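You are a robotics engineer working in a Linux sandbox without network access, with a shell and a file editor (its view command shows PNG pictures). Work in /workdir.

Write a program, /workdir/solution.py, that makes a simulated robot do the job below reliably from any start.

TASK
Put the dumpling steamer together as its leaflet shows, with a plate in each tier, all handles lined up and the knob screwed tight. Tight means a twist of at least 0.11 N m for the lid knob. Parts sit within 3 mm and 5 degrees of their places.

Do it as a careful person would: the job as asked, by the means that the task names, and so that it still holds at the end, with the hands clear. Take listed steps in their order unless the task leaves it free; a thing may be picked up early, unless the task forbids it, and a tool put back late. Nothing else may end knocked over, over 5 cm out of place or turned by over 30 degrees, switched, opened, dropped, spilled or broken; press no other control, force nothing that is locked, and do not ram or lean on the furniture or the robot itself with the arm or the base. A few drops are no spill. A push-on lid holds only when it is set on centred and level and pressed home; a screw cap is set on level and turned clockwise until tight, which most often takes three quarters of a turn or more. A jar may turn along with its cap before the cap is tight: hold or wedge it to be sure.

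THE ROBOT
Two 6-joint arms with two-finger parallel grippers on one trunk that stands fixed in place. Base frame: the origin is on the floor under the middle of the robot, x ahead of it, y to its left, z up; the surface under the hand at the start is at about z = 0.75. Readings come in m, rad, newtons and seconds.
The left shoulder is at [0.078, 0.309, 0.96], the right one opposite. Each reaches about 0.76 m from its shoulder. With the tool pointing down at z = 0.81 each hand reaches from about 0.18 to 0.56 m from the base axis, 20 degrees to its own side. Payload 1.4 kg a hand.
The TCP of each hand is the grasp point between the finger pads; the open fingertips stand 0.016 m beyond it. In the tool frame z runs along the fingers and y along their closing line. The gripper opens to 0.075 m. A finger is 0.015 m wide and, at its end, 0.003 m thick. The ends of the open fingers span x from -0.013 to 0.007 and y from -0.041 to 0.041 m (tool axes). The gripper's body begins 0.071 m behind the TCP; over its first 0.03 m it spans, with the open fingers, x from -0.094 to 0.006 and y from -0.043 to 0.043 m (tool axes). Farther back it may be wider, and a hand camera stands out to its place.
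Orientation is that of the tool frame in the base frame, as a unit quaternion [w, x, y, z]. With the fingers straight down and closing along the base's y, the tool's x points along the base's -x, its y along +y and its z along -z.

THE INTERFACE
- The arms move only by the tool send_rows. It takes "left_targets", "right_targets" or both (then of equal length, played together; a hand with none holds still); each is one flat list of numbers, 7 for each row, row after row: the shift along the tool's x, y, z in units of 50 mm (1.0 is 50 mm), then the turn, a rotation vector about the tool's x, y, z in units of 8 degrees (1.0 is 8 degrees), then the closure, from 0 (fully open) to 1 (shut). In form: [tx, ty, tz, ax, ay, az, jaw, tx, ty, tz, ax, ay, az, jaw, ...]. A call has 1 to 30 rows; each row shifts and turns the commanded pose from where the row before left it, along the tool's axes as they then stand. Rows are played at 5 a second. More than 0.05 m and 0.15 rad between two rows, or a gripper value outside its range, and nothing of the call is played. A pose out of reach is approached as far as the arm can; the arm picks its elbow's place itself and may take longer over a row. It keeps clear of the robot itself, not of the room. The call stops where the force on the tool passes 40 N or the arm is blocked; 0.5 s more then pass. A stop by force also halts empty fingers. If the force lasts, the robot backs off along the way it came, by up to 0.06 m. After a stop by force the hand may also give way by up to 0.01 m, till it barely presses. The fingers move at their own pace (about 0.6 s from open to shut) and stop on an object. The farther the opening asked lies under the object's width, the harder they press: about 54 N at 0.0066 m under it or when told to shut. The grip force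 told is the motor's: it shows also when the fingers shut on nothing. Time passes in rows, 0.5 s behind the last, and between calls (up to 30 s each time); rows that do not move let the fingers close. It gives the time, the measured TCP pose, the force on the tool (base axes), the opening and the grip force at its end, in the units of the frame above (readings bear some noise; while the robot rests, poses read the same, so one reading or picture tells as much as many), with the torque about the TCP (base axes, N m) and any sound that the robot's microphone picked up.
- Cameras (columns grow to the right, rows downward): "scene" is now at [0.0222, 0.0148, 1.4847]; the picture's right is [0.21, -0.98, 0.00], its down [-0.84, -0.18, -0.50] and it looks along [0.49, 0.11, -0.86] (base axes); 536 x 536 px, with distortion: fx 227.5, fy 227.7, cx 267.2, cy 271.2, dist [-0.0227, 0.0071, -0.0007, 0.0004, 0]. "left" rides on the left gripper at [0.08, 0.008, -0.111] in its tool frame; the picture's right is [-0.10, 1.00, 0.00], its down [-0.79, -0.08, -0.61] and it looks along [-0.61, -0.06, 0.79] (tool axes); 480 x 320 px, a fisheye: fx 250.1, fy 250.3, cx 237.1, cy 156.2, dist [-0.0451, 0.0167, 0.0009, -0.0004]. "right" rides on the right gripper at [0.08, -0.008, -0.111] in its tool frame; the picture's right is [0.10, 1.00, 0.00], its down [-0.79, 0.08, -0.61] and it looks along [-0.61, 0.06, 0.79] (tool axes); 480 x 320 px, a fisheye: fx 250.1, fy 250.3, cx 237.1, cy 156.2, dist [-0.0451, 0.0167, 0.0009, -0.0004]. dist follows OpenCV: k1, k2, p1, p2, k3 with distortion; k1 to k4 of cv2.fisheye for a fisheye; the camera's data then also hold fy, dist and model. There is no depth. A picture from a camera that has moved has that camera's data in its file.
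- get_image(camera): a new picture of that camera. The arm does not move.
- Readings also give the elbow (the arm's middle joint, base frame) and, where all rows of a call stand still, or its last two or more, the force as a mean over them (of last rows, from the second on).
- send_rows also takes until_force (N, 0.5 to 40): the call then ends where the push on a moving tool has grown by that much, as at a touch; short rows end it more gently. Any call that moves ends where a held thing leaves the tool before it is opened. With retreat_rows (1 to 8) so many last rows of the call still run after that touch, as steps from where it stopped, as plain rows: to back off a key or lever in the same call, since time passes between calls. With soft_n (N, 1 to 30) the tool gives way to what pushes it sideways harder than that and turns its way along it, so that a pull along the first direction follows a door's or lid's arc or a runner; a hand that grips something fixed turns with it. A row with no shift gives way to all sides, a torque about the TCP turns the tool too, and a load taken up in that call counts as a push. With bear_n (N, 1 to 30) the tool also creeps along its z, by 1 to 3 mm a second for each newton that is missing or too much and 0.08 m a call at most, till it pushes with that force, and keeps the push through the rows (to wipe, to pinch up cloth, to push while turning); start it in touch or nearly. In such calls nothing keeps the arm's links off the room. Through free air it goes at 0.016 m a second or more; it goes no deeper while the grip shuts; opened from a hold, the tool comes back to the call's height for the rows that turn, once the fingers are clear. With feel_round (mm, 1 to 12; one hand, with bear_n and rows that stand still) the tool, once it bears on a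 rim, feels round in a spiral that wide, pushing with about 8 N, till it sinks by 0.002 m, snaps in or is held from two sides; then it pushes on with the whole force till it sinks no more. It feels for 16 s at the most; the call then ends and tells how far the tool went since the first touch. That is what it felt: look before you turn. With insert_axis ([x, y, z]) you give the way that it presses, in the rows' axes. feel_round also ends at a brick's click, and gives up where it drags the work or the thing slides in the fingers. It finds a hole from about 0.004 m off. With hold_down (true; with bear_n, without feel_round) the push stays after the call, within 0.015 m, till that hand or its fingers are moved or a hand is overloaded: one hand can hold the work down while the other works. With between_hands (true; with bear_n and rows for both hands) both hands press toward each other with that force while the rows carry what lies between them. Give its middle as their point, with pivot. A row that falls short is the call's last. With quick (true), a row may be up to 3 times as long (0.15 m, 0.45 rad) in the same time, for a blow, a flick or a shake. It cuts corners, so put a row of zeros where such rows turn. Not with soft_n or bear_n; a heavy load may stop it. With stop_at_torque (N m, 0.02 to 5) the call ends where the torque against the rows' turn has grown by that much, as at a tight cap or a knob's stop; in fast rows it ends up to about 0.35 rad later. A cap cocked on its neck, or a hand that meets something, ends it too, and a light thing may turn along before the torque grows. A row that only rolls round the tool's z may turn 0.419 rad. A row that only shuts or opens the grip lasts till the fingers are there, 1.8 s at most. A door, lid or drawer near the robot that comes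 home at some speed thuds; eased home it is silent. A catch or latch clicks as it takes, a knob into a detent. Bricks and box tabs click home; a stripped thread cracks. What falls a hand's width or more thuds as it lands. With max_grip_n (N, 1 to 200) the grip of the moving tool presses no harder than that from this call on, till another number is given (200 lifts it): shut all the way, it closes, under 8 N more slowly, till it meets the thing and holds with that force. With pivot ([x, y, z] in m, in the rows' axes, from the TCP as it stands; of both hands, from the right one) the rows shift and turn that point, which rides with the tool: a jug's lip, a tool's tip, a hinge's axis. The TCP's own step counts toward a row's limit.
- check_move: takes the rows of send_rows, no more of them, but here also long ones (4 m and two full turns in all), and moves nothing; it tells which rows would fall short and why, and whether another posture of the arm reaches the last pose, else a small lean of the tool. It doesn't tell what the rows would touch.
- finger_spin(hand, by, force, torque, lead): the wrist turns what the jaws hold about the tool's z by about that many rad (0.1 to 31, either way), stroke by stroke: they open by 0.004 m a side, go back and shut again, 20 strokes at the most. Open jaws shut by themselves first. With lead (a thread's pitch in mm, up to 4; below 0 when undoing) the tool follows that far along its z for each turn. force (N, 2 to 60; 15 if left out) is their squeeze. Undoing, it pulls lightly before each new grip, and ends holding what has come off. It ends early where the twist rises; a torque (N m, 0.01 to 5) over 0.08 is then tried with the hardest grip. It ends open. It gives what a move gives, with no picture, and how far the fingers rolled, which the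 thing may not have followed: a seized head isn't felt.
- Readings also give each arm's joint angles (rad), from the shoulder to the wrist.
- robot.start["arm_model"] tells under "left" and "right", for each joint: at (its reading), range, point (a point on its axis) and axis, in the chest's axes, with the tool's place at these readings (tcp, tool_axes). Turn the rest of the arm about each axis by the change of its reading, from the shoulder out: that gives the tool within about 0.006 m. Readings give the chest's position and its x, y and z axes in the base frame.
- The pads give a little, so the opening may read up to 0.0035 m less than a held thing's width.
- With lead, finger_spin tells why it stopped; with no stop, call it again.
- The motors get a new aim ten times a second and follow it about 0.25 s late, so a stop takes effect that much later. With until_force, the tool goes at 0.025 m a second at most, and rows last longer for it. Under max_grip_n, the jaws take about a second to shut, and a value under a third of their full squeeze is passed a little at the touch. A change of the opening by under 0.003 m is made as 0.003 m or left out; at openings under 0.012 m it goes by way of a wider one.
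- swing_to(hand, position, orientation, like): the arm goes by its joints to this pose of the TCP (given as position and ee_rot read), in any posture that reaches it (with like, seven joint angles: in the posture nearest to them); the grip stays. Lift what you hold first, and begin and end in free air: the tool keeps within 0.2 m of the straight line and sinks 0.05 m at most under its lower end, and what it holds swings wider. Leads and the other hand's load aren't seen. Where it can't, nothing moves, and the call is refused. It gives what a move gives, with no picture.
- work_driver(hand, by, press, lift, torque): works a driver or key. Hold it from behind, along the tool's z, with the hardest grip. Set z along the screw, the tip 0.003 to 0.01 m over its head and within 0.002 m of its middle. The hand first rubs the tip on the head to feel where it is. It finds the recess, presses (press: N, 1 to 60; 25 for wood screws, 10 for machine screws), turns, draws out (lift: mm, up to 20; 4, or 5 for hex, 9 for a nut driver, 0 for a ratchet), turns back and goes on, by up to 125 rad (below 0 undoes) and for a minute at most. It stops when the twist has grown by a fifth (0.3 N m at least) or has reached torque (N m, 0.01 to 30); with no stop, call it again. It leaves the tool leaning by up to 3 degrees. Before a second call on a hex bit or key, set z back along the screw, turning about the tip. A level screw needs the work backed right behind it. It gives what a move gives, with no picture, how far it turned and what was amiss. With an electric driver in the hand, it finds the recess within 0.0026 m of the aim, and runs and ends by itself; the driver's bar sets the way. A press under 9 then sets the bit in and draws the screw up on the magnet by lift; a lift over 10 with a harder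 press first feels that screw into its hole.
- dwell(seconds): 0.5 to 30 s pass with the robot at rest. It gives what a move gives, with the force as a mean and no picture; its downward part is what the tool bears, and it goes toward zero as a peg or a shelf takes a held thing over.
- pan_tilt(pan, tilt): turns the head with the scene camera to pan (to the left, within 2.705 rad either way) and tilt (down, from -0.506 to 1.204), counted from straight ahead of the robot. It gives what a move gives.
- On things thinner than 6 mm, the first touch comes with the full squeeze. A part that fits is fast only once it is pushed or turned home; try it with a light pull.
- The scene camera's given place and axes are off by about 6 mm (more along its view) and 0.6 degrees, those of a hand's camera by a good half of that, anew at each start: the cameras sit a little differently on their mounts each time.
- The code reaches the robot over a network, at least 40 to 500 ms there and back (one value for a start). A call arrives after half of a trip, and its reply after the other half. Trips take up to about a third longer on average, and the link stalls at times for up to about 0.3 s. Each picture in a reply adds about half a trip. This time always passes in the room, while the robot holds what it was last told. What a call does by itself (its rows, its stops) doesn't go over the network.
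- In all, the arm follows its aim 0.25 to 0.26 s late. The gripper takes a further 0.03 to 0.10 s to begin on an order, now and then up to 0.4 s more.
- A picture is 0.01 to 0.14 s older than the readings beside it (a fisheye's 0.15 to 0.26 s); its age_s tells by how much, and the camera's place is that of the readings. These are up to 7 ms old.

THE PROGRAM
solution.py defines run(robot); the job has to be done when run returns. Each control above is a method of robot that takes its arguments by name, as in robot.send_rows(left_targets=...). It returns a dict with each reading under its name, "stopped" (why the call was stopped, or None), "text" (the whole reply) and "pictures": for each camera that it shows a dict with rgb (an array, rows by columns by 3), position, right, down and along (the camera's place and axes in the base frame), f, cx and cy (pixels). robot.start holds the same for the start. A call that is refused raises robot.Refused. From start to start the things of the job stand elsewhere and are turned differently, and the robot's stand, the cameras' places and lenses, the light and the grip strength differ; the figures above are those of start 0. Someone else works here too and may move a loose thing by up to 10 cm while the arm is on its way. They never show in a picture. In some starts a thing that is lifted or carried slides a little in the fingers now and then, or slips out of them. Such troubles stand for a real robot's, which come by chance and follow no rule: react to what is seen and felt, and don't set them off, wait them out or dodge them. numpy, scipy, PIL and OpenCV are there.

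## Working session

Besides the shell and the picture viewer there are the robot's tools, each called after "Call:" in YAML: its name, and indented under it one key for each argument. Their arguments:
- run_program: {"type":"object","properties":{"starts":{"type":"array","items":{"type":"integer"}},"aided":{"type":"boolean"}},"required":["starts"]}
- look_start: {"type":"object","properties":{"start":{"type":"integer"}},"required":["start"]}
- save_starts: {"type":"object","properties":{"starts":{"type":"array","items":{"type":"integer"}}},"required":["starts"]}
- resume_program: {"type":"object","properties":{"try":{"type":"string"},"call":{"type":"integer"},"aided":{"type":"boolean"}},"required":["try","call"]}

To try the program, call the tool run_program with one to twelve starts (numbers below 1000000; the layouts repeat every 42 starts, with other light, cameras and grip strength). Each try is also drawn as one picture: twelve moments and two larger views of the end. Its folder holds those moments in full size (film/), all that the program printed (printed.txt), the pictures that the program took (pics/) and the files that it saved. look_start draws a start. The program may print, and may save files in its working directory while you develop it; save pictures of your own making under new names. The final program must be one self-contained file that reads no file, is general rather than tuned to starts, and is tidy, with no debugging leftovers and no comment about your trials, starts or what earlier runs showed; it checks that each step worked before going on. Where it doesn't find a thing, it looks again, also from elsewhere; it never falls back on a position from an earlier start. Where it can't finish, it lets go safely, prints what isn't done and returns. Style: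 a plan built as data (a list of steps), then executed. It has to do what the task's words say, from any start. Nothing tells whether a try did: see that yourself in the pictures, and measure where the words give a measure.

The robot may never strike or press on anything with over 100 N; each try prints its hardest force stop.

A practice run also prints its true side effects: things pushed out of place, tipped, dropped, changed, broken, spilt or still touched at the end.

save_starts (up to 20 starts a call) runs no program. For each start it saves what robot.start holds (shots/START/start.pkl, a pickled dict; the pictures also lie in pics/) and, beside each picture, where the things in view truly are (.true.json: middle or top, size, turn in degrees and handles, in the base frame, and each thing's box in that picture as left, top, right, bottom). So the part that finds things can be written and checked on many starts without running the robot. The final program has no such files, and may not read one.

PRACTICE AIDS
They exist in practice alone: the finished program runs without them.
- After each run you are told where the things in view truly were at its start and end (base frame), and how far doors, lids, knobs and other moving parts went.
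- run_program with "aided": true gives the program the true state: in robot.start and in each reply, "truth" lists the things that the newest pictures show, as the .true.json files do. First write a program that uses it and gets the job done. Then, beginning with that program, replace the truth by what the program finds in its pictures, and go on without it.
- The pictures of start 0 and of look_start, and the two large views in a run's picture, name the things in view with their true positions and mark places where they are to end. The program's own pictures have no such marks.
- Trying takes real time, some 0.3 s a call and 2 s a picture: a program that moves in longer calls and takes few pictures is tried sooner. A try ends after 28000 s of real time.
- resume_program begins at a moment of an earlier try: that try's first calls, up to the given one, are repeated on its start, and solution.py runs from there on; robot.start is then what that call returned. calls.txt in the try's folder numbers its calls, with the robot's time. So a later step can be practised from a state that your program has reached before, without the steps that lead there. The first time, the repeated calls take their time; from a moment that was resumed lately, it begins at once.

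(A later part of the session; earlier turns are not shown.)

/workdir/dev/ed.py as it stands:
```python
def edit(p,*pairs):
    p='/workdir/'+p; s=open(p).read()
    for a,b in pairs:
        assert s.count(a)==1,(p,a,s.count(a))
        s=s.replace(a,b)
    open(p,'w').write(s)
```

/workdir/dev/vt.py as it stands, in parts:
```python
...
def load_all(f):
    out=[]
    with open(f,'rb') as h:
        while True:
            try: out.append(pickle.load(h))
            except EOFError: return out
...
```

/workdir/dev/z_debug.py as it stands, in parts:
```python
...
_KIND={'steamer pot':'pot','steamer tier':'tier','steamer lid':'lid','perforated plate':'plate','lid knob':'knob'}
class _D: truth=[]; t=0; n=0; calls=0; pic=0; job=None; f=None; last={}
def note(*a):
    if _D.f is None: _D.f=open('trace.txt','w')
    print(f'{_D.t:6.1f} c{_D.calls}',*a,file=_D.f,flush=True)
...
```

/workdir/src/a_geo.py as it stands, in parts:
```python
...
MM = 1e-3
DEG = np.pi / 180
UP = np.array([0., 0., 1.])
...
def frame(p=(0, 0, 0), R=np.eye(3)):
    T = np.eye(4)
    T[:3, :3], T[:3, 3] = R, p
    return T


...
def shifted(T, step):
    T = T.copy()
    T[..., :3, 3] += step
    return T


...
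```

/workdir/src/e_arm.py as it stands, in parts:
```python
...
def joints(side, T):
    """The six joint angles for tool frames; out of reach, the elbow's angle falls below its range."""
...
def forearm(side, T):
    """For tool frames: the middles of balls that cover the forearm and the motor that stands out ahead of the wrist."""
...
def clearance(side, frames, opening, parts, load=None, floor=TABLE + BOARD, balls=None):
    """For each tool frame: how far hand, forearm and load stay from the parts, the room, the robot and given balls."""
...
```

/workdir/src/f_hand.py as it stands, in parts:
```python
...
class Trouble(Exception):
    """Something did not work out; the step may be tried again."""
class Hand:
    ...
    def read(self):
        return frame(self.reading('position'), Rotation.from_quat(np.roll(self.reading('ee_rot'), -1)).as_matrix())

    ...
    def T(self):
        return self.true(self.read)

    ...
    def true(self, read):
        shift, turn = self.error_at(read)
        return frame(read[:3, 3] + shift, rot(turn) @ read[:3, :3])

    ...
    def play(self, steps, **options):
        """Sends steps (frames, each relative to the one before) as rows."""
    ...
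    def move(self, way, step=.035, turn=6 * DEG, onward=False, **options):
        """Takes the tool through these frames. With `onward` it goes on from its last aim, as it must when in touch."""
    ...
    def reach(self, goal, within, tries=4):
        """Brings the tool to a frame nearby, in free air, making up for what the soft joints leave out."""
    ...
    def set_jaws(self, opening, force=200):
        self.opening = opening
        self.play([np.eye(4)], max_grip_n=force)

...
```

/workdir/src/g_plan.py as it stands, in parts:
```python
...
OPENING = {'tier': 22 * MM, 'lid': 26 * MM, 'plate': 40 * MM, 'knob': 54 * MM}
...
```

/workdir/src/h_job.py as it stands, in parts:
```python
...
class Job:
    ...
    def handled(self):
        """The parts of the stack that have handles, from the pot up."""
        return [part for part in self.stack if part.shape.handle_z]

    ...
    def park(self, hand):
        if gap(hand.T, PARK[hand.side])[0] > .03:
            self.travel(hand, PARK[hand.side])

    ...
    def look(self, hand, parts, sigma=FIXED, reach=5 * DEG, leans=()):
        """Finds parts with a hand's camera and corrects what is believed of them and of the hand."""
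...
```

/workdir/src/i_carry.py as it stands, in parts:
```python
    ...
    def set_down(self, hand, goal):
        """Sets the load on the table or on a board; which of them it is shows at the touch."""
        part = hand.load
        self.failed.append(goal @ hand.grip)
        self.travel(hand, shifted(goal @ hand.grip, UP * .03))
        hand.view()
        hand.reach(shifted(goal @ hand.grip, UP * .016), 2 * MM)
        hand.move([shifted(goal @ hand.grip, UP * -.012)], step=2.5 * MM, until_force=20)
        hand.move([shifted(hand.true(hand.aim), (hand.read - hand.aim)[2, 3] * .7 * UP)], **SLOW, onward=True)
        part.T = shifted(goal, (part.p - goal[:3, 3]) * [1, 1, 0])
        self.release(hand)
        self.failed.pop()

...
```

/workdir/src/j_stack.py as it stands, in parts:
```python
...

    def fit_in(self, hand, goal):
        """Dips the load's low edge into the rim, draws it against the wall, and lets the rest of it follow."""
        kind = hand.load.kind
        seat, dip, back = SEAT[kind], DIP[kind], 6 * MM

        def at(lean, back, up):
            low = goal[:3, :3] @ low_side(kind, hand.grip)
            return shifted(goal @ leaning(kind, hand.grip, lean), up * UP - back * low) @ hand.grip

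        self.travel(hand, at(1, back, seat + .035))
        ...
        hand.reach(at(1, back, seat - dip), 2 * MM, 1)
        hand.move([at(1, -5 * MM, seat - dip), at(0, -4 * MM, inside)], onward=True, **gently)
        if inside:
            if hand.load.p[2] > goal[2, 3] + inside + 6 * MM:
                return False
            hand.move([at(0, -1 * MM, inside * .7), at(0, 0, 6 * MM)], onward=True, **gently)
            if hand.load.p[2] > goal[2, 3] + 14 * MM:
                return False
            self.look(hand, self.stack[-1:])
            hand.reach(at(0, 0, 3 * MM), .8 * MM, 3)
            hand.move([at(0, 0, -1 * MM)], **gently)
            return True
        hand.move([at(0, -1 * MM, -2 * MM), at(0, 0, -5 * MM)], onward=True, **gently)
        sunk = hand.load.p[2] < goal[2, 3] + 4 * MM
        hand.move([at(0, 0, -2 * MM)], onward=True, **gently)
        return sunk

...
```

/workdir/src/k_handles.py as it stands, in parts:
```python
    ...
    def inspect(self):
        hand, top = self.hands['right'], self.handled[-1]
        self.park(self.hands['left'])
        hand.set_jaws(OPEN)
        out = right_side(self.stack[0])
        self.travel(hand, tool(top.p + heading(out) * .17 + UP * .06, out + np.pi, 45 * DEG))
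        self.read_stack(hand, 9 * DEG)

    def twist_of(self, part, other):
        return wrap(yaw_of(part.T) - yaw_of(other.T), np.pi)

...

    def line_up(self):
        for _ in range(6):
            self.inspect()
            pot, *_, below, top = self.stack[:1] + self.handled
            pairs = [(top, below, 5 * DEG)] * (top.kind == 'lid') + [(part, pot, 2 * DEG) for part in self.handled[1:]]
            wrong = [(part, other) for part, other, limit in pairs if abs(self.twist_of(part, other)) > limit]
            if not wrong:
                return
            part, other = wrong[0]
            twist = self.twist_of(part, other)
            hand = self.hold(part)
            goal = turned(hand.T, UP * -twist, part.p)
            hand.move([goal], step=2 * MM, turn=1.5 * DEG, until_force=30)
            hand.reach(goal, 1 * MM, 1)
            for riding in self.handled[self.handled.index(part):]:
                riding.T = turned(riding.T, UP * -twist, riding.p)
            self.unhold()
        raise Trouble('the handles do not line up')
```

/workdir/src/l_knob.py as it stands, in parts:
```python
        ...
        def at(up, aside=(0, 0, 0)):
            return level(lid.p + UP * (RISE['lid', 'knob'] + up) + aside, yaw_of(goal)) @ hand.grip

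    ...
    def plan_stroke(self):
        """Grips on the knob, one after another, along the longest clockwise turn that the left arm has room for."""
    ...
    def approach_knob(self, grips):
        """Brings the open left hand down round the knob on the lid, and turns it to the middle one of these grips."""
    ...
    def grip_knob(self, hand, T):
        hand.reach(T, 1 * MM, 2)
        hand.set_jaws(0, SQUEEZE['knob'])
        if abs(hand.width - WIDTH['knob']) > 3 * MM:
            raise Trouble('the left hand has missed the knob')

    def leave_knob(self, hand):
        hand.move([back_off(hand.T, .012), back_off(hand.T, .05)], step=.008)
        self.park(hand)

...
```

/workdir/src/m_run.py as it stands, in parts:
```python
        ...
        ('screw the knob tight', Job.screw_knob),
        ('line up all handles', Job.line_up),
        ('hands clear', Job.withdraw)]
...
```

```bash
cd /workdir; cat > /tmp/e.py <<'EOF'
exec(open('dev/ed.py').read())
edit('src/i_carry.py',("""        hand.move([shifted(goal @ hand.grip, UP * -.012)], step=2.5 * MM, until_force=20)
""","""        for height in np.arange(6, -13, -3) * MM:
            hand.move([shifted(goal @ hand.grip, UP * height)], step=2.5 * MM, until_force=20, onward=True)
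            if (hand.read - hand.aim)[2, 3] > 5 * MM:
                break
"""))
edit('src/j_stack.py',("""            self.look(hand, self.stack[-1:])
            hand.reach(at(0, 0, 3 * MM), .8 * MM, 3)
            hand.move([at(0, 0, -1 * MM)], **gently)
            return True
""","""            hand.move([shifted(self.centre(hand), UP * -7 * MM)], onward=True, **gently)
            return True
"""),("""    def fit_in(self, hand, goal):
""","""    def centre(self, hand):
        \"\"\"Sways what the hand holds less and less, so that it and each part under it end in the middle of their play.\"\"\"
        size, middle, axes = (1 + 3 * len(self.handled)) * MM, hand.true(hand.aim), np.eye(3)[:2]
        for axis in [*axes] * 2:
            ends = []
            for sign in (1, -1):
                hand.move([shifted(middle, sign * size * axis)], step=3 * MM, onward=True)
                ends.append(hand.T[:3, 3])
            middle = shifted(middle, axis * (axis @ (np.mean(ends, 0) - middle[:3, 3])))
        swings = [shifted(middle, (-1) ** k * far * axis) for k, far in enumerate(np.arange(size, 0, -1.5 * MM)) for axis in axes]
        hand.move([*np.repeat(swings, 2, 0), middle], step=3 * MM, onward=True)
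        for part in self.stack:
            part.T = shifted(part.T, (self.stack[0].p - part.p) * [1, 1, 0])
        return middle

    def fit_in(self, hand, goal):
"""))
edit('src/k_handles.py',("""    def line_up(self):
        for _ in range(6):
            self.inspect()
            pot, *_, below, top = self.stack[:1] + self.handled
            pairs = [(top, below, 5 * DEG)] * (top.kind == 'lid') + [(part, pot, 2 * DEG) for part in self.handled[1:]]
            wrong = [(part, other) for part, other, limit in pairs if abs(self.twist_of(part, other)) > limit]
            if not wrong:
""","""    def askew(self, limit):
        \"\"\"Looks at the stack. Returns (part, other) for handles that are turned against others by over the limit.\"\"\"
        self.inspect()
        pot, *_, below, top = self.stack[:1] + self.handled
        pairs = [(top, below, 5 * DEG)] * (top.kind == 'lid') + [(part, pot, limit) for part in self.handled[1:]]
        return [(part, other) for part, other, limit in pairs if abs(self.twist_of(part, other)) > limit]

    def line_up(self):
        for _ in range(6):
            wrong = self.askew(2 * DEG)
            if not wrong:
"""))
s=open('src/l_knob.py').read()
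s+='''
    def straighten(self):
        """Lines up all handles and then, by the knob, centres the parts over the pot."""
        self.line_up()
        grips = self.plan_stroke()
        grip = grips[len(grips) // 2]
        self.park(self.hands['right'])
        hand = self.approach_knob(grip[None])
        self.grip_knob(hand, shifted(grip, self.stack[-1].p))
        self.centre(hand)
        hand.set_jaws(OPENING['knob'])
        self.leave_knob(hand)
        if self.askew(3.5 * DEG):
            raise Trouble('the handles have turned')
'''
open('src/l_knob.py','w').write(s)
edit('src/m_run.py',("('line up all handles', Job.line_up),","('straighten the stack', Job.straighten),"))
EOF
python /tmp/e.py
cat >> dev/z_debug.py <<'EOF'
def _all_truth(j):
    ts=[t for t in _D.truth if t['name'] in _KIND]; pot=[t for t in ts if 'pot' in t['name']]
    if not pot: return ''
    c=np.array(pot[0]['centre']); on=sorted([t for t in ts if np.linalg.norm((t['centre']-c)[:2])<.02 and t is not pot[0]],key=lambda t:t['foot_top_z'][0])
    return ' '.join(f"{_KIND[t['name']][0]}({(t['centre'][0]-c[0])*1e3:.0f},{(t['centre'][1]-c[1])*1e3:.0f})" for t in on)+f" pot {pot[0]['centre'][:2]}"
_centre=Job.centre
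def _centre2(j,hand):
    a=_all_truth(j); r=_centre(j,hand); note('CENTRE',a,'->',_all_truth(j)); return r
Job.centre=_centre2
EOF
./build.sh dev; grep -n 'def sweep' -A8 src/e_arm.py
```

```text
2096 solution.py
116:def sweep(way, step=.012, turn=5 * DEG):
117-    """Frames close together along a way of frames."""
118-    out = [way[0][None]]
119-    for A, B in zip(way, way[1:]):
120-        n = int(np.max(np.divide(gap(A, B), (step, turn)))) + 1
121-        out.append(between(A, B, np.arange(1, n + 1) / n))
122-    return np.concatenate(out)
123-
124-
```

Call:
run_program:
  starts: [6,9,16,24]
  aided: true

```text
start 6: the program ran to its end; ended at 1536 s after 714 calls; force stops 0; side effects: none; picture: runs/031_start6/film.png
truly, at the start (base frame, m): steamer pot middle [0.519, 0.098, 0.785], turned -90.0 degrees; steamer tier middle [0.438, 0.367, 0.784], turned -64.0 degrees; perforated plate middle [0.414, -0.108, 0.77], turned -91.0 degrees; steamer tier middle [0.608, 0.361, 0.784], turned -64.0 degrees; perforated plate middle [0.676, -0.112, 0.769], turned 161.0 degrees; steamer tier middle [0.445, 0.557, 0.784], turned -64.0 degrees; perforated plate middle [0.433, -0.309, 0.77], turned -164.0 degrees; steamer lid middle [0.615, 0.551, 0.78], turned -64.0 degrees; lid knob middle [0.547, -0.351, 0.77], turned 176.0 degrees; plate board middle [0.494, -0.191, 0.754], turned -91.0 degrees; tier board middle [0.527, 0.459, 0.754], turned -92.0 degrees
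truly, at the end (base frame, m): steamer pot middle [0.519, 0.098, 0.785], turned -90.0 degrees; steamer tier middle [0.52, 0.099, 0.836], turned -89.0 degrees; steamer tier middle [0.522, 0.098, 0.92], turned -87.0 degrees; steamer tier middle [0.521, 0.098, 0.878], turned -89.0 degrees; steamer lid middle [0.523, 0.099, 0.958], turned -90.0 degrees; lid knob middle [0.523, 0.099, 0.98], turned -173.0 degrees; plate board middle [0.494, -0.191, 0.754], turned -91.0 degrees
plate in the first tier: the left hand stopped in row 5 (left hand): the held thing left the tool; the commanded pose is now the measured one
plate in the first tier: the left camera does not find the plate
plate in the third tier: the plate does not sit in its place
lid: the left hand stopped in row 5 (left hand): the held thing left the tool; the commanded pose is now the measured one
straighten the stack: the handles have turned
time 1536.3 calls 714 pics 170 cpu 215

start 9: the program ran to its end; ended at 1159 s after 514 calls; force stops 0; side effects: none; picture: runs/031_start9/film.png
truly, at the start (base frame, m): steamer pot middle [0.475, 0.168, 0.785], turned -90.0 degrees; steamer tier middle [0.388, 0.403, 0.784], turned -64.0 degrees; perforated plate middle [0.396, -0.011, 0.77], turned -177.0 degrees; steamer tier middle [0.558, 0.398, 0.784], turned -64.0 degrees; perforated plate middle [0.57, -0.062, 0.77], turned 180.0 degrees; steamer tier middle [0.393, 0.593, 0.784], turned -64.0 degrees; perforated plate middle [0.345, -0.271, 0.77], turned 125.0 degrees; steamer lid middle [0.563, 0.588, 0.78], turned -64.0 degrees; lid knob middle [0.586, -0.251, 0.77], turned 138.0 degrees; plate board middle [0.46, -0.128, 0.754], turned -94.0 degrees; tier board middle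 [0.476, 0.495, 0.754], turned -92.0 degrees
truly, at the end (base frame, m): steamer pot middle [0.476, 0.168, 0.785], turned -90.0 degrees; steamer tier middle [0.476, 0.169, 0.878], turned -88.0 degrees; steamer tier middle [0.476, 0.169, 0.92], turned -88.0 degrees; steamer tier middle [0.477, 0.167, 0.836], turned -89.0 degrees; steamer lid middle [0.475, 0.169, 0.958], turned -92.0 degrees; lid knob middle [0.475, 0.169, 0.98], turned 145.0 degrees; plate board middle [0.46, -0.128, 0.754], turned -94.0 degrees; tier board middle [0.476, 0.495, 0.754], turned -92.0 degrees
plate in the third tier: the plate does not sit in its place
time 1158.8 calls 514 pics 130 cpu 163

start 16: the program ran to its end; ended at 407 s after 199 calls; force stops 0; side effects: none; picture: runs/031_start16/film.png
truly, at the start (base frame, m): steamer pot middle [0.475, 0.168, 0.785], turned -90.0 degrees; steamer tier middle [0.365, 0.39, 0.784], turned -62.0 degrees; perforated plate middle [0.403, -0.085, 0.77], turned -113.0 degrees; steamer tier middle [0.535, 0.39, 0.784], turned -62.0 degrees; perforated plate middle [0.606, -0.031, 0.77], turned -14.0 degrees; steamer tier middle [0.365, 0.58, 0.784], turned -62.0 degrees; perforated plate middle [0.383, -0.298, 0.769], turned 171.0 degrees; steamer lid middle [0.535, 0.58, 0.78], turned -62.0 degrees; lid knob middle [0.603, -0.208, 0.77], turned -69.0 degrees; tier board middle [0.45, 0.485, 0.754], turned -90.0 degrees; plate board middle [0.45, -0.12, 0.754], turned -85.0 degrees
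truly, at the end (base frame, m): steamer pot middle [0.475, 0.167, 0.785], turned -90.0 degrees; steamer tier middle [0.478, 0.164, 0.92], turned -91.0 degrees; perforated plate middle [0.476, 0.164, 0.836], turned -111.0 degrees; steamer tier middle [0.476, 0.164, 0.878], turned -89.0 degrees; perforated plate middle [0.477, 0.165, 0.878], turned -15.0 degrees; steamer tier middle [0.476, 0.166, 0.836], turned -90.0 degrees; perforated plate middle [0.383, -0.298, 0.769], turned 171.0 degrees; steamer lid middle [0.535, 0.58, 0.78], turned -62.0 degrees; lid knob middle [0.603, -0.208, 0.77], turned -69.0 degrees; plate board middle [0.45, -0.12, 0.754], turned -85.0 degrees; tier board middle [0.45, 0.485, 0.754], turned -90.0 degrees
plate in the third tier: the right hand stopped in row 13 (right hand): the arm was blocked (forearm on something outside); the commanded pose is now the measured one
plate in the third tier: the right arm touches something
plate in the third tier: the right arm touches something
plate in the third tier: the right arm touches something
plate in the third tier: the right arm touches something
Not done: plate in the third tier; lid; line up its handles; knob on the stud; screw the knob tight; straighten the stack; hands clear
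hands clear: the right arm touches something
hands clear: the right arm touches something
hands clear: the right arm touches something
hands clear: the right arm touches something
hands clear: the right arm touches something
time 407.2 calls 199 pics 55 cpu 56

start 24: the program ran to its end; ended at 300 s after 139 calls; force stops 0; side effects: none; picture: runs/031_start24/film.png
truly, at the start (base frame, m): steamer pot middle [0.462, 0.157, 0.785], turned -82.0 degrees; steamer tier middle [0.365, 0.39, 0.784], turned -62.0 degrees; perforated plate middle [0.395, -0.062, 0.77], turned 174.0 degrees; steamer tier middle [0.535, 0.39, 0.784], turned -62.0 degrees; perforated plate middle [0.637, 0.06, 0.768], turned 92.0 degrees; steamer tier middle [0.365, 0.667, 0.784], turned 34.0 degrees; perforated plate middle [0.402, -0.317, 0.768], turned 25.0 degrees; steamer lid middle [0.585, 0.621, 0.779], turned 88.0 degrees; lid knob middle [0.597, -0.233, 0.77], turned 21.0 degrees; tier board middle [0.45, 0.485, 0.754], turned -90.0 degrees; plate board middle [0.462, -0.132, 0.754], turned -87.0 degrees
truly, at the end (base frame, m): steamer pot middle [0.462, 0.158, 0.785], turned -82.0 degrees; steamer tier middle [0.461, 0.157, 0.836], turned -82.0 degrees; perforated plate middle [0.461, 0.157, 0.836], turned 167.0 degrees; steamer tier middle [0.463, 0.157, 0.878], turned -82.0 degrees; perforated plate middle [0.637, 0.06, 0.768], turned 92.0 degrees; steamer tier middle [0.365, 0.667, 0.784], turned 34.0 degrees; perforated plate middle [0.402, -0.317, 0.768], turned 25.0 degrees; steamer lid middle [0.585, 0.621, 0.779], turned 88.0 degrees; lid knob middle [0.562, -0.153, 0.77], turned 23.0 degrees; plate board middle [0.462, -0.132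, 0.754], turned -87.0 degrees; tier board middle [0.45, 0.485, 0.754], turned -90.0 degrees
plate in the second tier: the right arm touches something
plate in the second tier: the right arm touches something
plate in the second tier: the right arm touches something
plate in the second tier: the right arm touches something
plate in the second tier: the right arm touches something
Not done: plate in the second tier; third tier; line up its handles; plate in the third tier; lid; line up its handles; knob on the stud; screw the knob tight; straighten the stack; hands clear
hands clear: the right arm touches something
hands clear: the right arm touches something
hands clear: the right arm touches something
hands clear: the right arm touches something
hands clear: the right arm touches something
time 300.0 calls 139 pics 41 cpu 61
```

```bash
cd /workdir; for s in 16 24; do echo "=== $s"; n=$(grep -n TROUBLE runs/031_start$s/trace.txt | head -1 | cut -d: -f1); sed -n "$((n-22)),$((n+14))p" runs/031_start$s/trace.txt | cut -c1-260; done
```

```text
=== 16
 367.9 c178 left fit_in<add n1 to [409 148 943] off [1.8 1.0 2.7] 0.2 F [-8.5  2.2 -5.0] Tz -0.01 TRUE tier-pot [  3.0  -2.0 147.0] yaw -1 tilt 1 EST [  1.7   1.2 144.8] yaw 0.1 tilt 0.1
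 369.0 c179 left jaws 22 -> 21.7 0.1
 371.1 c180 left release<add n2 to [410 153 984] off [ 1.9 -1.5  0.6] 0.8 F [ 0.1 -0.9 -0.8] Tz 0.04 
 371.1 c181   pic53 look<accept<add q 0.62 (401+39) moved 2.5 0.7 tier err [-2.0  4.0  0.8] yaw 1.1 tilt 0.1/0 [1.2s]
 371.1 c181     bias [-2.8  5.0 -1.1] [-0.2  1.6 -0.1]
 371.1 c181     misfit accept<add 2.0 -1.4 0.1 TRUE tier-tier [ 2.0  0.0 42.0] yaw -2 tilt 0 EST [ 1.8 -0.8 40.6] yaw -1.1 tilt 0.1
 371.1 c181 DONE third tier
 371.1 c181 STEP line up its handles
 378.7 c182 left travel<park n3 to [ 167  550 1019] off [-2.7 -0.4 -1.2] 0.3 F [ 0.4 -0.2 -0.2] Tz 0.02 
 379.6 c183 right jaws 75 -> 75.0 0.0
 384.0 c184 right travel<inspect n1 to [476  -3 951] off [ 0.2  1.2 -3.2] 0.5 F [-4.0 -2.0 -1.8] Tz -0.03 
 384.0 c185   pic54 look<read_stack<inspect q 0.53 (338+102) moved 1.9 0.3 tier err [-1.9  2.0 -0.1] yaw 1.0 tilt 0.0/0 [1.2s]
 384.0 c185     bias [ 1.1 -3.6  0.1] [-0.5 -0.8  0.9]
 384.0 c185     bias [ 1.1 -4.4  0.0] [-0.4 -0.9  0.9]
 384.0 c185     STACK est t(0.4,-0.8;-0.3) t(0.6,-1.2;0.7) t(1.7,-0.2;-0.5) TRUE t(1,-1;0) t(1,-3;1) t(3,-3;-1) pot [0.475, 0.167] -90.0
 384.0 c185 DONE line up its handles
 384.0 c185 STEP plate in the third tier
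 391.0 c186 right travel<park n1 to [ 242 -333 1004] off [ 1.6 -2.6  3.9] 0.5 F [0.4 0.4 0.3] Tz 0.05 
 391.0 c187 SURVEY stack 6 pot err [-0.7 -0.2  0.0] yaw 0.2 tilt 0.0/0
 391.0 c187 PLAN plate right final True cost 2.8 from [ 384.0 -295.0  754.0] to [476.0 167.0 907.0] tilt 49 yaw 51 -> 50
 393.3 c188 right jaws 40 -> 40.0 0.1
 396.8 c189   TEXT ['the right forearm leant on something, up to 30 N', 'stops so far: 1', 'stopped in row 13 (right hand): the arm was blocked (forearm on something outside); the commanded pose is now the measured one']
 396.8 c189 TROUBLE the right hand stopped in row 13 (right hand): the arm was blocked (forearm on something outside); the commanded pose is now the measured one play<move<travel
 397.7 c190   TEXT ['stops so far: 1']
 397.7 c190 right jaws 40 -> 40.0 0.2
 399.7 c191   TEXT ['the right forearm leant on something, up to 26 N', 'stops so far: 1']
 399.7 c191 TROUBLE the right arm touches something play<move<recover
 400.7 c192   TEXT ['the right forearm leant on something, up to 24 N', 'stops so far: 1']
 400.7 c192 TROUBLE the right arm touches something play<set_jaws<recover
 401.6 c193   TEXT ['the right forearm leant on something, up to 22 N', 'stops so far: 1']
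 401.6 c193 TROUBLE the right arm touches something play<set_jaws<recover
 402.5 c194   TEXT ['the right forearm leant on something, up to 21 N', 'stops so far: 1']
 402.5 c194 TROUBLE the right arm touches something play<set_jaws<recover
 402.5 c194 FAILED plate in the third tier
 402.5 c194 STEP hands clear
 403.5 c195   TEXT ['the right forearm leant on something, up to 21 N', 'stops so far: 1']
 403.5 c195 TROUBLE the right arm touches something play<set_jaws<recover
=== 24
 259.6 c118 left fit_in<add n1 to [395 159 903] off [0.6 0.0 4.8] 0.8 F [-2.2  0.4 -1.9] Tz 0.02 TRUE tier-pot [  1.0  -1.0 105.0] yaw 0 tilt 1 EST [  0.6   0.7 105.3] yaw 0.6 tilt 0.5
 260.8 c119 left jaws 22 -> 22.4 0.2
 262.9 c120 left release<add n2 to [399 162 943] off [ 1.4 -0.6 -1.2] 0.1 F [-0.9 -0.2 -1.7] Tz 0.04 
 262.9 c121   pic39 look<accept<add q 0.51 (415+40) moved 3.9 0.6 tier err [2.4 7.7 3.3] yaw 0.3 tilt 0.5/0 [0.9s]
 262.9 c121     bias [0.3 7.4 5.6] [-0.6  0.4  1.4]
 262.9 c121     misfit accept<add 1.3 0.4 0.8 TRUE tier-tier [ 2.0  0.0 42.0] yaw 0 tilt 0 EST [ 1.0  0.1 42.4] yaw 0.6 tilt 0.8
 262.9 c121 DONE second tier
 262.9 c121 STEP line up its handles
 270.8 c122 left travel<park n3 to [ 171  551 1019] off [ 0.5  1.1 -0.5] 0.5 F [ 0.1 -2.0 -0.1] Tz -0.04 
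 271.8 c123 right jaws 75 -> 74.9 0.0
 276.4 c124 right travel<inspect n1 to [490  -3 911] off [ 0.9  1.1 -1.2] 0.4 F [4.3 1.4 1.1] Tz -0.03 
 276.4 c125   pic40 look<read_stack<inspect q 0.60 (266+76) moved 1.7 0.2 tier err [ 3.1  7.1 -0.1] yaw 0.4 tilt 0.0/0 [1.1s]
 276.4 c125     bias [ 5.9 -1.8 -3.9] [-1.2  1.7  0.5]
 276.4 c125     bias [ 5.9 -2.0 -3.8] [-1.2  1.7  0.5]
 276.4 c125     STACK est t(-0.5,-0.3;0.6) t(1.2,0.5;0.9) TRUE t(-1,-1;0) t(1,-1;0) pot [0.462, 0.158] -82.0
 276.4 c125 DONE line up its handles
 276.4 c125 STEP plate in the second tier
 283.4 c126 right travel<park n1 to [ 240 -330 1001] off [ 0.4 -0.4  1.3] 0.4 F [-3.1 -0.4 -3.3] Tz 0.06 
 283.4 c127 SURVEY stack 4 pot err [2.7 6.0 0.0] yaw -0.5 tilt 0.0/0
 283.4 c127 PLAN plate right final True cost 1.6 from [ 407.0 -310.0  755.0] to [466.0 165.0 865.0] tilt 50 yaw 39 -> 48
 286.2 c128 right jaws 40 -> 39.9 0.1
 289.4 c129   TEXT ['the right forearm leant on something, up to 9 N']
 289.4 c129 TROUBLE the right arm touches something play<move<travel
 290.3 c130 right jaws 40 -> 39.9 0.0
 292.3 c131   TEXT ['the right forearm leant on something, up to 28 N']
 292.3 c131 TROUBLE the right arm touches something play<move<recover
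 293.2 c132   TEXT ['the right forearm leant on something, up to 20 N']
 293.2 c132 TROUBLE the right arm touches something play<set_jaws<recover
 294.2 c133   TEXT ['the right forearm leant on something, up to 19 N']
 294.2 c133 TROUBLE the right arm touches something play<set_jaws<recover
 295.2 c134   TEXT ['the right forearm leant on something, up to 18 N']
 295.2 c134 TROUBLE the right arm touches something play<set_jaws<recover
 295.2 c134 FAILED plate in the second tier
 295.2 c134 STEP hands clear
 296.1 c135   TEXT ['the right forearm leant on something, up to 18 N']
 296.1 c135 TROUBLE the right arm touches something play<set_jaws<recover
 297.1 c136   TEXT ['the right forearm leant on something, up to 18 N']
```

View /workdir/runs/031_start16/film.png

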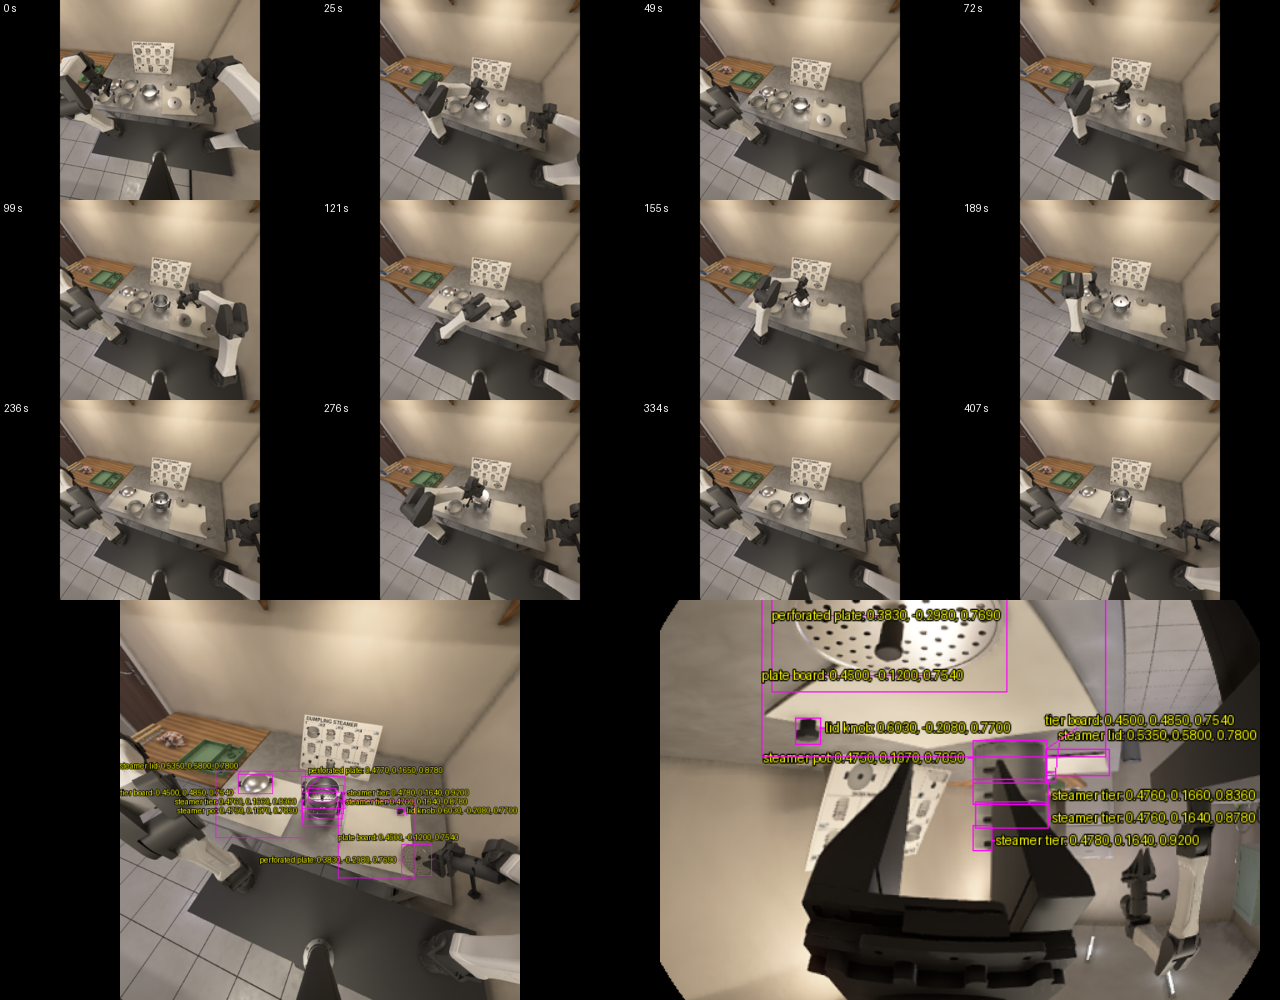

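```bash
cd /workdir; cat dev/vt.py | head -40; cat > /tmp/a.py <<'EOF'
exec(open('/workdir/dev/vt.py').read())
np.set_printoptions(precision=3,suppress=True,linewidth=200)
for run,cs in (('031_start16',(187,188,189,190,191,192)),('031_start24',(127,128,129,130,131,132))):
    C=load_all(f'/workdir/runs/{run}/calls.pkl')
    print(run)
    for c in cs:
        name,k,rep,who=C[c-1]
        if 'right_position' not in rep: continue
        T=frame(rep['right_position'], Rotation.from_quat(np.roll(rep['right_ee_rot'], -1)).as_matrix())
        print(c,who,rep['right_position'],'q',np.array(rep['right_joint angles']),'elbow',rep['right_elbow'],'F',rep['right_contact_force'])
        print('    model q',joints('right',T),'forearm y',forearm('right',T)[:,1],'elbow',forearm('right',T)[0],'wrist',forearm('right',T)[4], 'clear',clearance('right',T[None],.04,[]))
EOF
python /tmp/a.py
```

```text
import sys,pickle,glob,json
for f in sorted(glob.glob('/workdir/src/[a-eg]_*.py')): exec(open(f).read())
np.set_printoptions(precision=2, suppress=True, linewidth=200)
KIND={'steamer pot':'pot','steamer tier':'tier','steamer lid':'lid','perforated plate':'plate','lid knob':'knob'}
def true_parts(things):
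    out=[]
    for t in things:
        if t['name'] in KIND:
            k=KIND[t['name']]; p=Part(k,level(np.array(t['centre'])-UP*SHAPES[k].height/2,t['yaw']*DEG)); p.tilt=t['tilt']; out.append(p)
    return out
def pics(run):
    L=pickle.load(open(sorted(glob.glob(f'/workdir/runs/{run}*'))[0]+'/log.pkl','rb')); out=[]; last={}
    for t,r in L:
        last={**last,**r}
        for c,p in r.get('pictures',{}).items(): out.append((t,c,p,last))
    return out
def draw(view,parts,around=(),sc=3,box=None,spread=.8):
    im=cv2.resize((255*(view.rgb[...,::-1]/255.)**.8).astype(np.uint8),None,fx=sc,fy=sc,interpolation=cv2.INTER_CUBIC)
    m=cv2.resize(view.open,None,fx=sc,fy=sc,interpolation=cv2.INTER_NEAREST); im[cv2.Canny(m*255,50,100)>0]=(255,128,0)
    for e in edges_of(view,parts,around):
        o,b=e.match(spread)
        for q,a,bb in zip(e.pixels,e.along,b):
            q=(q+.5)*sc-.5; cv2.line(im,tuple(((q-a*sc*.6)*16).astype(int)),tuple(((q+a*sc*.6)*16).astype(int)),(0,255,0) if bb>.4 else (0,0,255),1,cv2.LINE_AA,4)
    return np.ascontiguousarray(im[::-1,::-1]) if view.fisheye else im
def mont(ims,cols,name='/tmp/a.png'):
    ims=list(ims)
    while len(ims)%cols: ims.append(ims[0]*0)
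    cv2.imwrite(name,np.vstack([np.hstack(ims[i:i+cols]) for i in range(0,len(ims),cols)]))
def quat_R(q): return Rotation.from_quat([q[1],q[2],q[3],q[0]]).as_matrix()
def toolT(r,h): return frame(r[h+'_position'],quat_R(r[h+'_ee_rot']))
MOUNT={'right':frame([.0804,-.0079,-.1106],rot([-0.53357,-0.48381,1.41545]))}
_F=np.diag([1.,-1,1,1]); MOUNT['left']=_F@MOUNT['right']@np.diag([-1.,1,1,1])
def calib(pic,h,spreads=(10,8,6,4,3,2,1.5,1,1)):
    v=View(pic); v.T=MOUNT[h].copy(); v.sigma=np.array([4*MM]*3+[.4*DEG]*3); f=Part('fingers',np.eye(4))
    refine([v],[([f],np.full(6,1e-6))],spreads); s=support(v,[f])[0,1]
    return v,f,s[0]/s[1]
def hand_view(pic,T,w,mount):
    v=View(pic); v.T=T@mount; v.blank_all(T,(*finger_pieces(w),BODY,RACK),2); v.pivot=apply(inverse(mount),WRIST); v.sigma=np.array([5*MM]*3+[3*DEG]*3); v.mount=mount; return v
def load_set(kind):
    out=[]
031_start16
188 play<set_jaws<pick<fetch [0.2416, -0.3338, 1.004] q [-0.143 -0.161  0.     1.88   1.426  1.576 -0.147] elbow [0.0379, -0.2969, 1.2209] F [0.4, 0.8, 0.4]
    model q [-0.143 -0.161  1.88   1.426  1.577 -0.147] forearm y [-0.297 -0.306 -0.315 -0.324 -0.333 -0.342 -0.339] elbow [ 0.038 -0.297  1.221] wrist [ 0.286 -0.333  1.244] clear [0.037]
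189 play<move<travel<pick [0.3663, -0.3139, 0.8406] q [-0.353  0.141  0.     2.396  0.293  0.768 -1.075] elbow [0.1141, -0.3201, 1.221] F [3.9, -4.0, -1.2]
    model q [-0.352  0.142  2.395  0.293  0.768 -1.072] forearm y [-0.32  -0.336 -0.352 -0.368 -0.385 -0.414 -0.403] elbow [ 0.114 -0.32   1.221] wrist [ 0.291 -0.385  1.054] clear [0.021]
190 play<set_jaws<recover<attempt [0.3663, -0.3147, 0.8404] q [-0.356  0.141  0.     2.396  0.293  0.766 -1.075] elbow [0.1141, -0.3201, 1.221] F [0.5, -0.3, -0.2]
    model q [-0.354  0.143  2.395  0.293  0.769 -1.074] forearm y [-0.32  -0.336 -0.353 -0.369 -0.385 -0.415 -0.403] elbow [ 0.114 -0.32   1.221] wrist [ 0.291 -0.385  1.054] clear [0.02]
191 play<move<recover<attempt [0.3398, -0.3074, 0.8596] q [-0.375  0.084  0.     2.349  0.565  0.735 -1.232] elbow [0.0989, -0.315, 1.223] F [10.1, 18.7, -7.1]
    model q [-0.374  0.086  2.349  0.567  0.735 -1.234] forearm y [-0.316 -0.334 -0.353 -0.372 -0.39  -0.418 -0.408] elbow [ 0.1   -0.316  1.223] wrist [ 0.29  -0.39   1.076] clear [0.017]
192 play<set_jaws<recover<attempt [0.3395, -0.307, 0.8595] q [-0.374  0.086  0.     2.349  0.567  0.737 -1.232] elbow [0.0989, -0.315, 1.223] F [9.1, 16.5, -3.1]
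    model q [-0.372  0.085  2.35   0.566  0.736 -1.23 ] forearm y [-0.315 -0.334 -0.353 -0.371 -0.39  -0.417 -0.408] elbow [ 0.1   -0.315  1.223] wrist [ 0.29  -0.39   1.076] clear [0.018]
031_start24
128 play<set_jaws<pick<fetch [0.2392, -0.3335, 1.0037] q [-0.141 -0.187  0.     1.897  1.415  1.583 -0.138] elbow [0.031, -0.296, 1.2191] F [-0.6, 0.0, -1.3]
    model q [-0.141 -0.187  1.899  1.414  1.583 -0.139] forearm y [-0.296 -0.305 -0.314 -0.322 -0.331 -0.34  -0.337] elbow [ 0.031 -0.296  1.219] wrist [ 0.28  -0.331  1.244] clear [0.036]
129 play<move<travel<pick [0.3841, -0.3305, 0.8365] q [-0.368  0.136  0.     2.464  0.037  0.827 -0.838] elbow [0.1121, -0.32, 1.222] F [-0.8, 3.0, 3.2]
    model q [-0.368  0.138  2.466  0.033  0.829 -0.837] forearm y [-0.32  -0.336 -0.352 -0.368 -0.384 -0.417 -0.403] elbow [ 0.112 -0.32   1.222] wrist [ 0.278 -0.384  1.042] clear [0.018]
130 play<set_jaws<recover<attempt [0.3841, -0.3304, 0.8365] q [-0.368  0.136  0.     2.464  0.037  0.829 -0.838] elbow [0.1121, -0.32, 1.222] F [-1.7, 1.7, 1.9]
    model q [-0.367  0.137  2.466  0.032  0.83  -0.836] forearm y [-0.32  -0.336 -0.352 -0.368 -0.384 -0.417 -0.403] elbow [ 0.112 -0.32   1.222] wrist [ 0.278 -0.384  1.042] clear [0.018]
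131 play<move<recover<attempt [0.3554, -0.3221, 0.8515] q [-0.393  0.058  0.     2.44   0.291  0.78  -0.962] elbow [0.0923, -0.3131, 1.224] F [11.5, 16.2, -3.7]
    model q [-0.392  0.059  2.44   0.291  0.781 -0.962] forearm y [-0.314 -0.332 -0.351 -0.369 -0.388 -0.421 -0.408] elbow [ 0.093 -0.314  1.224] wrist [ 0.273 -0.388  1.063] clear [0.014]
132 play<set_jaws<recover<attempt [0.3555, -0.3219, 0.8515] q [-0.391  0.058  0.     2.44   0.291  0.782 -0.962] elbow [0.0923, -0.3131, 1.224] F [9.1, 14.7, -4.0]
    model q [-0.391  0.059  2.44   0.291  0.781 -0.961] forearm y [-0.314 -0.332 -0.351 -0.369 -0.388 -0.421 -0.408] elbow [ 0.093 -0.314  1.224] wrist [ 0.273 -0.388  1.063] clear [0.014]
```

```bash
cd /workdir; grep -l 'leant on\|was blocked' runs/*/trace.txt runs/*/printed.txt 2>/dev/null; grep -h 'leant on' runs/*/trace.txt | cut -c1-150 | awk '{$1="";$2="";print}' | sed 's/up to [0-9]* N//' | sort | uniq -c; ls runs/031_start16 runs/031_start16/film
```

```text
runs/019_start0/trace.txt
runs/031_start16/trace.txt
runs/031_start24/trace.txt
runs/019_start0/printed.txt
runs/031_start16/printed.txt
      1   TEXT ['the right forearm leant on something, ', 'stops so far: 1', 'stopped in row 13 (right hand): the arm was blocked (forea
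      1   TEXT ['the right forearm leant on something, ', 'stops so far: 1', 'stopped in row 16 (right hand): the arm was blocked (forea
     13   TEXT ['the right forearm leant on something, ', 'stops so far: 1']
      1   TEXT ['the right forearm leant on something, ', 'stops so far: 2', 'stopped in row 15 (right hand): the arm was blocked (forea
      4   TEXT ['the right forearm leant on something, ', 'stops so far: 2']
      1   TEXT ['the right forearm leant on something, ', 'stops so far: 3', 'stopped in row 15 (right hand): the arm was blocked (forea
      4   TEXT ['the right forearm leant on something, ', 'stops so far: 3']
      1   TEXT ['the right forearm leant on something, ', 'stops so far: 4', 'stopped in row 15 (right hand): the arm was blocked (forea
      6   TEXT ['the right forearm leant on something, ', 'stops so far: 4']
     14   TEXT ['the right forearm leant on something, ']
runs/031_start16:
calls.pkl
calls.txt
cases.pkl
film
film.png
fits
pics
pics.pkl
printed.txt
snap107.pkl
snap111.pkl
snap14.pkl
snap158.pkl
snap181.pkl
snap185.pkl
snap19.pkl
snap194.pkl
snap199.pkl
snap42.pkl
snap46.pkl
snap82.pkl
solution.py
surveys.pkl
trace.txt

runs/031_start16/film:
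00_0s.png
01_25s.png
02_49s.png
03_72s.png
04_99s.png
05_121s.png
06_155s.png
07_189s.png
08_236s.png
09_276s.png
10_334s.png
11_407s.png
```

```bash
cd /workdir; grep -n -B3 -A1 'leant' runs/019_start0/trace.txt | head -12 | cut -c1-200; ls shots | tr '\n' ' '; sed -n 1,75p src/c_vision.py
```

```text
29- 520.5 c314 right travel<set_down n3 to [303  76 809] off [ 0.6 -2.1 -1.1] 0.3 F [-1.3 -1.9  0.3] 
30- 520.5 c315   pic8 find_load<view<set_down q 0.78 (0+36) moved 0.1 0.4 knob [0.0s]
31- 520.5 c315     in hand [ 3.2 -0.1 25.7] z [-13.5   1.4 -55.7] w 30.9
32: 522.1 c316   TEXT ['the right forearm leant on something, up to 7 N']
33- 522.1 c316 right reach<set_down n1 to [305  85 804] off [3.4 7.6 8.1] 1.7 F [-0.4 -2.3  1.4] 
34: 523.2 c317   TEXT ['the right forearm leant on something, up to 8 N']
35- 523.2 c317 right reach<set_down n1 to [308  87 802] off [5.9 9.4 5.9] 2.6 F [1.3 1.5 3.4] 
36: 524.5 c318   TEXT ['the right forearm leant on something, up to 6 N']
37- 524.5 c318 right reach<set_down n1 to [307  86 801] off [4.9 8.2 5.6] 2.3 F [ 0.2 -0.3  4.2] 
38: 525.6 c319   TEXT ['the right forearm leant on something, up to 7 N']
39- 525.6 c319 right reach<set_down n1 to [306  84 802] off [4.5 6.1 6.2] 1.5 F [-0.8 -2.3  4.3] 
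40: 530.0 c320   TEXT ['the right forearm leant on something, up to 16 N', 'stops so far: 1', 'stopped in row 16 (right hand): the arm was blocked (forearm on something outside); the commanded pose is
0 1 10 11 12 13 14 15 16 17 18 19 2 20 21 22 23 24 25 26 27 28 29 3 30 31 32 33 34 35 36 37 38 39 4 5 6 7 8 9 

# ---------------------------------------------------------------- pictures

class View:
    """One picture and its camera; T is the camera's frame and is corrected by fitting."""

    def __init__(self, picture):
        u, _, v = np.linalg.svd(np.array([picture[k] for k in ('right', 'down', 'along')], float).T)
        self.T = frame(picture['position'], u @ v)
        self.f = np.array([picture['f'], picture['fy']])
        self.c = np.array([picture['cx'], picture['cy']])
        self.k = picture['dist']
        self.fisheye = picture['model'] == 'fisheye'
        self.rgb = picture['rgb']
        self.grey = cv2.GaussianBlur(self.rgb.astype(np.float32).mean(2), (0, 0), .6)
        self.bright = cv2.GaussianBlur(self.grey, (0, 0), 2) + .25 * np.median(self.grey)
        self.slope = np.dstack([cv2.Scharr(self.grey, -1, 1, 0), cv2.Scharr(self.grey, -1, 0, 1)]) / 32
        self.noise = np.percentile(np.abs(self.slope), 40) * 1.6
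        self.open = np.zeros(self.grey.shape, np.uint8)
        self.open[3:-3, 3:-3] = 1
        if self.fisheye:
            rows, columns = np.indices(self.grey.shape)
            self.open[np.hypot(columns - self.c[0], rows - self.c[1]) > 252] = 0
        self.pivot = np.zeros(3)
        self.sigma = np.array([6 * MM] * 3 + [.6 * DEG] * 3)

    def lens(self, X):
        """Pixels of points given in the camera's frame."""
        k = self.k
        if self.fisheye:
            r = np.hypot(X[..., 0], X[..., 1]) + 1e-12
            t = np.arctan2(r, X[..., 2])
            t2 = t * t
            return X[..., :2] * (t * (1 + t2 * (k[0] + t2 * (k[1] + t2 * (k[2] + t2 * k[3])))) / r)[..., None] * self.f + self.c
        depth = np.maximum(X[..., 2], .01)
        x, y = X[..., 0] / depth, X[..., 1] / depth
        r2 = x * x + y * y
        g = 1 + r2 * (k[0] + r2 * (k[1] + r2 * k[4]))
        return np.stack([x * g + 2 * k[2] * x * y + k[3] * (r2 + 2 * x * x),
                         y * g + k[2] * (r2 + 2 * y * y) + 2 * k[3] * x * y], -1) * self.f + self.c

    def project(self, points):
        return self.lens((points - self.T[:3, 3]) @ self.T[:3, :3])

    def shows(self, pixels):
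        return sample(self.open, pixels, cv2.INTER_NEAREST) > 0

    def blank(self, points, margin):
        """Leaves out the part of the picture that a convex body covers."""
        border = Outline(points, self.T[:3, 3])
        pixels = self.project(np.vstack([border.loop, border.samples(60)[0]]))
        hull = cv2.convexHull(np.clip(pixels, -2000, 2000).round().astype(np.int32))
        cv2.fillConvexPoly(self.open, hull, 0)
        cv2.polylines(self.open, [hull], True, 0, 2 * margin)

    def blank_all(self, T, bodies, margin):
        for points in bodies:
            self.blank(apply(T, points), margin)
        self.__dict__.pop('edge_maps', None)

    @cached_property
    def edge_maps(self):
        """Softened edge strength for 16 directions of the normal; first of steel edges, then of black ones."""
        maps = []
        for black in (False, True):
            for k in range(16 if black else 8):
                c, s, _ = heading(k * np.pi / 8)
                across = self.slope @ np.float32([c, s])
                edge = self.strength(across if black else np.abs(across), self.slope @ np.float32([-s, c]), self.bright, black)
                edge = cv2.dilate(np.float32(edge * self.open), np.ones((3, 3)))
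                maps.append((cv2.GaussianBlur(edge, (0, 0), 1.5) - .7 * cv2.blur(edge, (25, 25))) * self.open)
        return np.array(maps[:8] + maps)

    def strength(self, across, along, bright, black):
```

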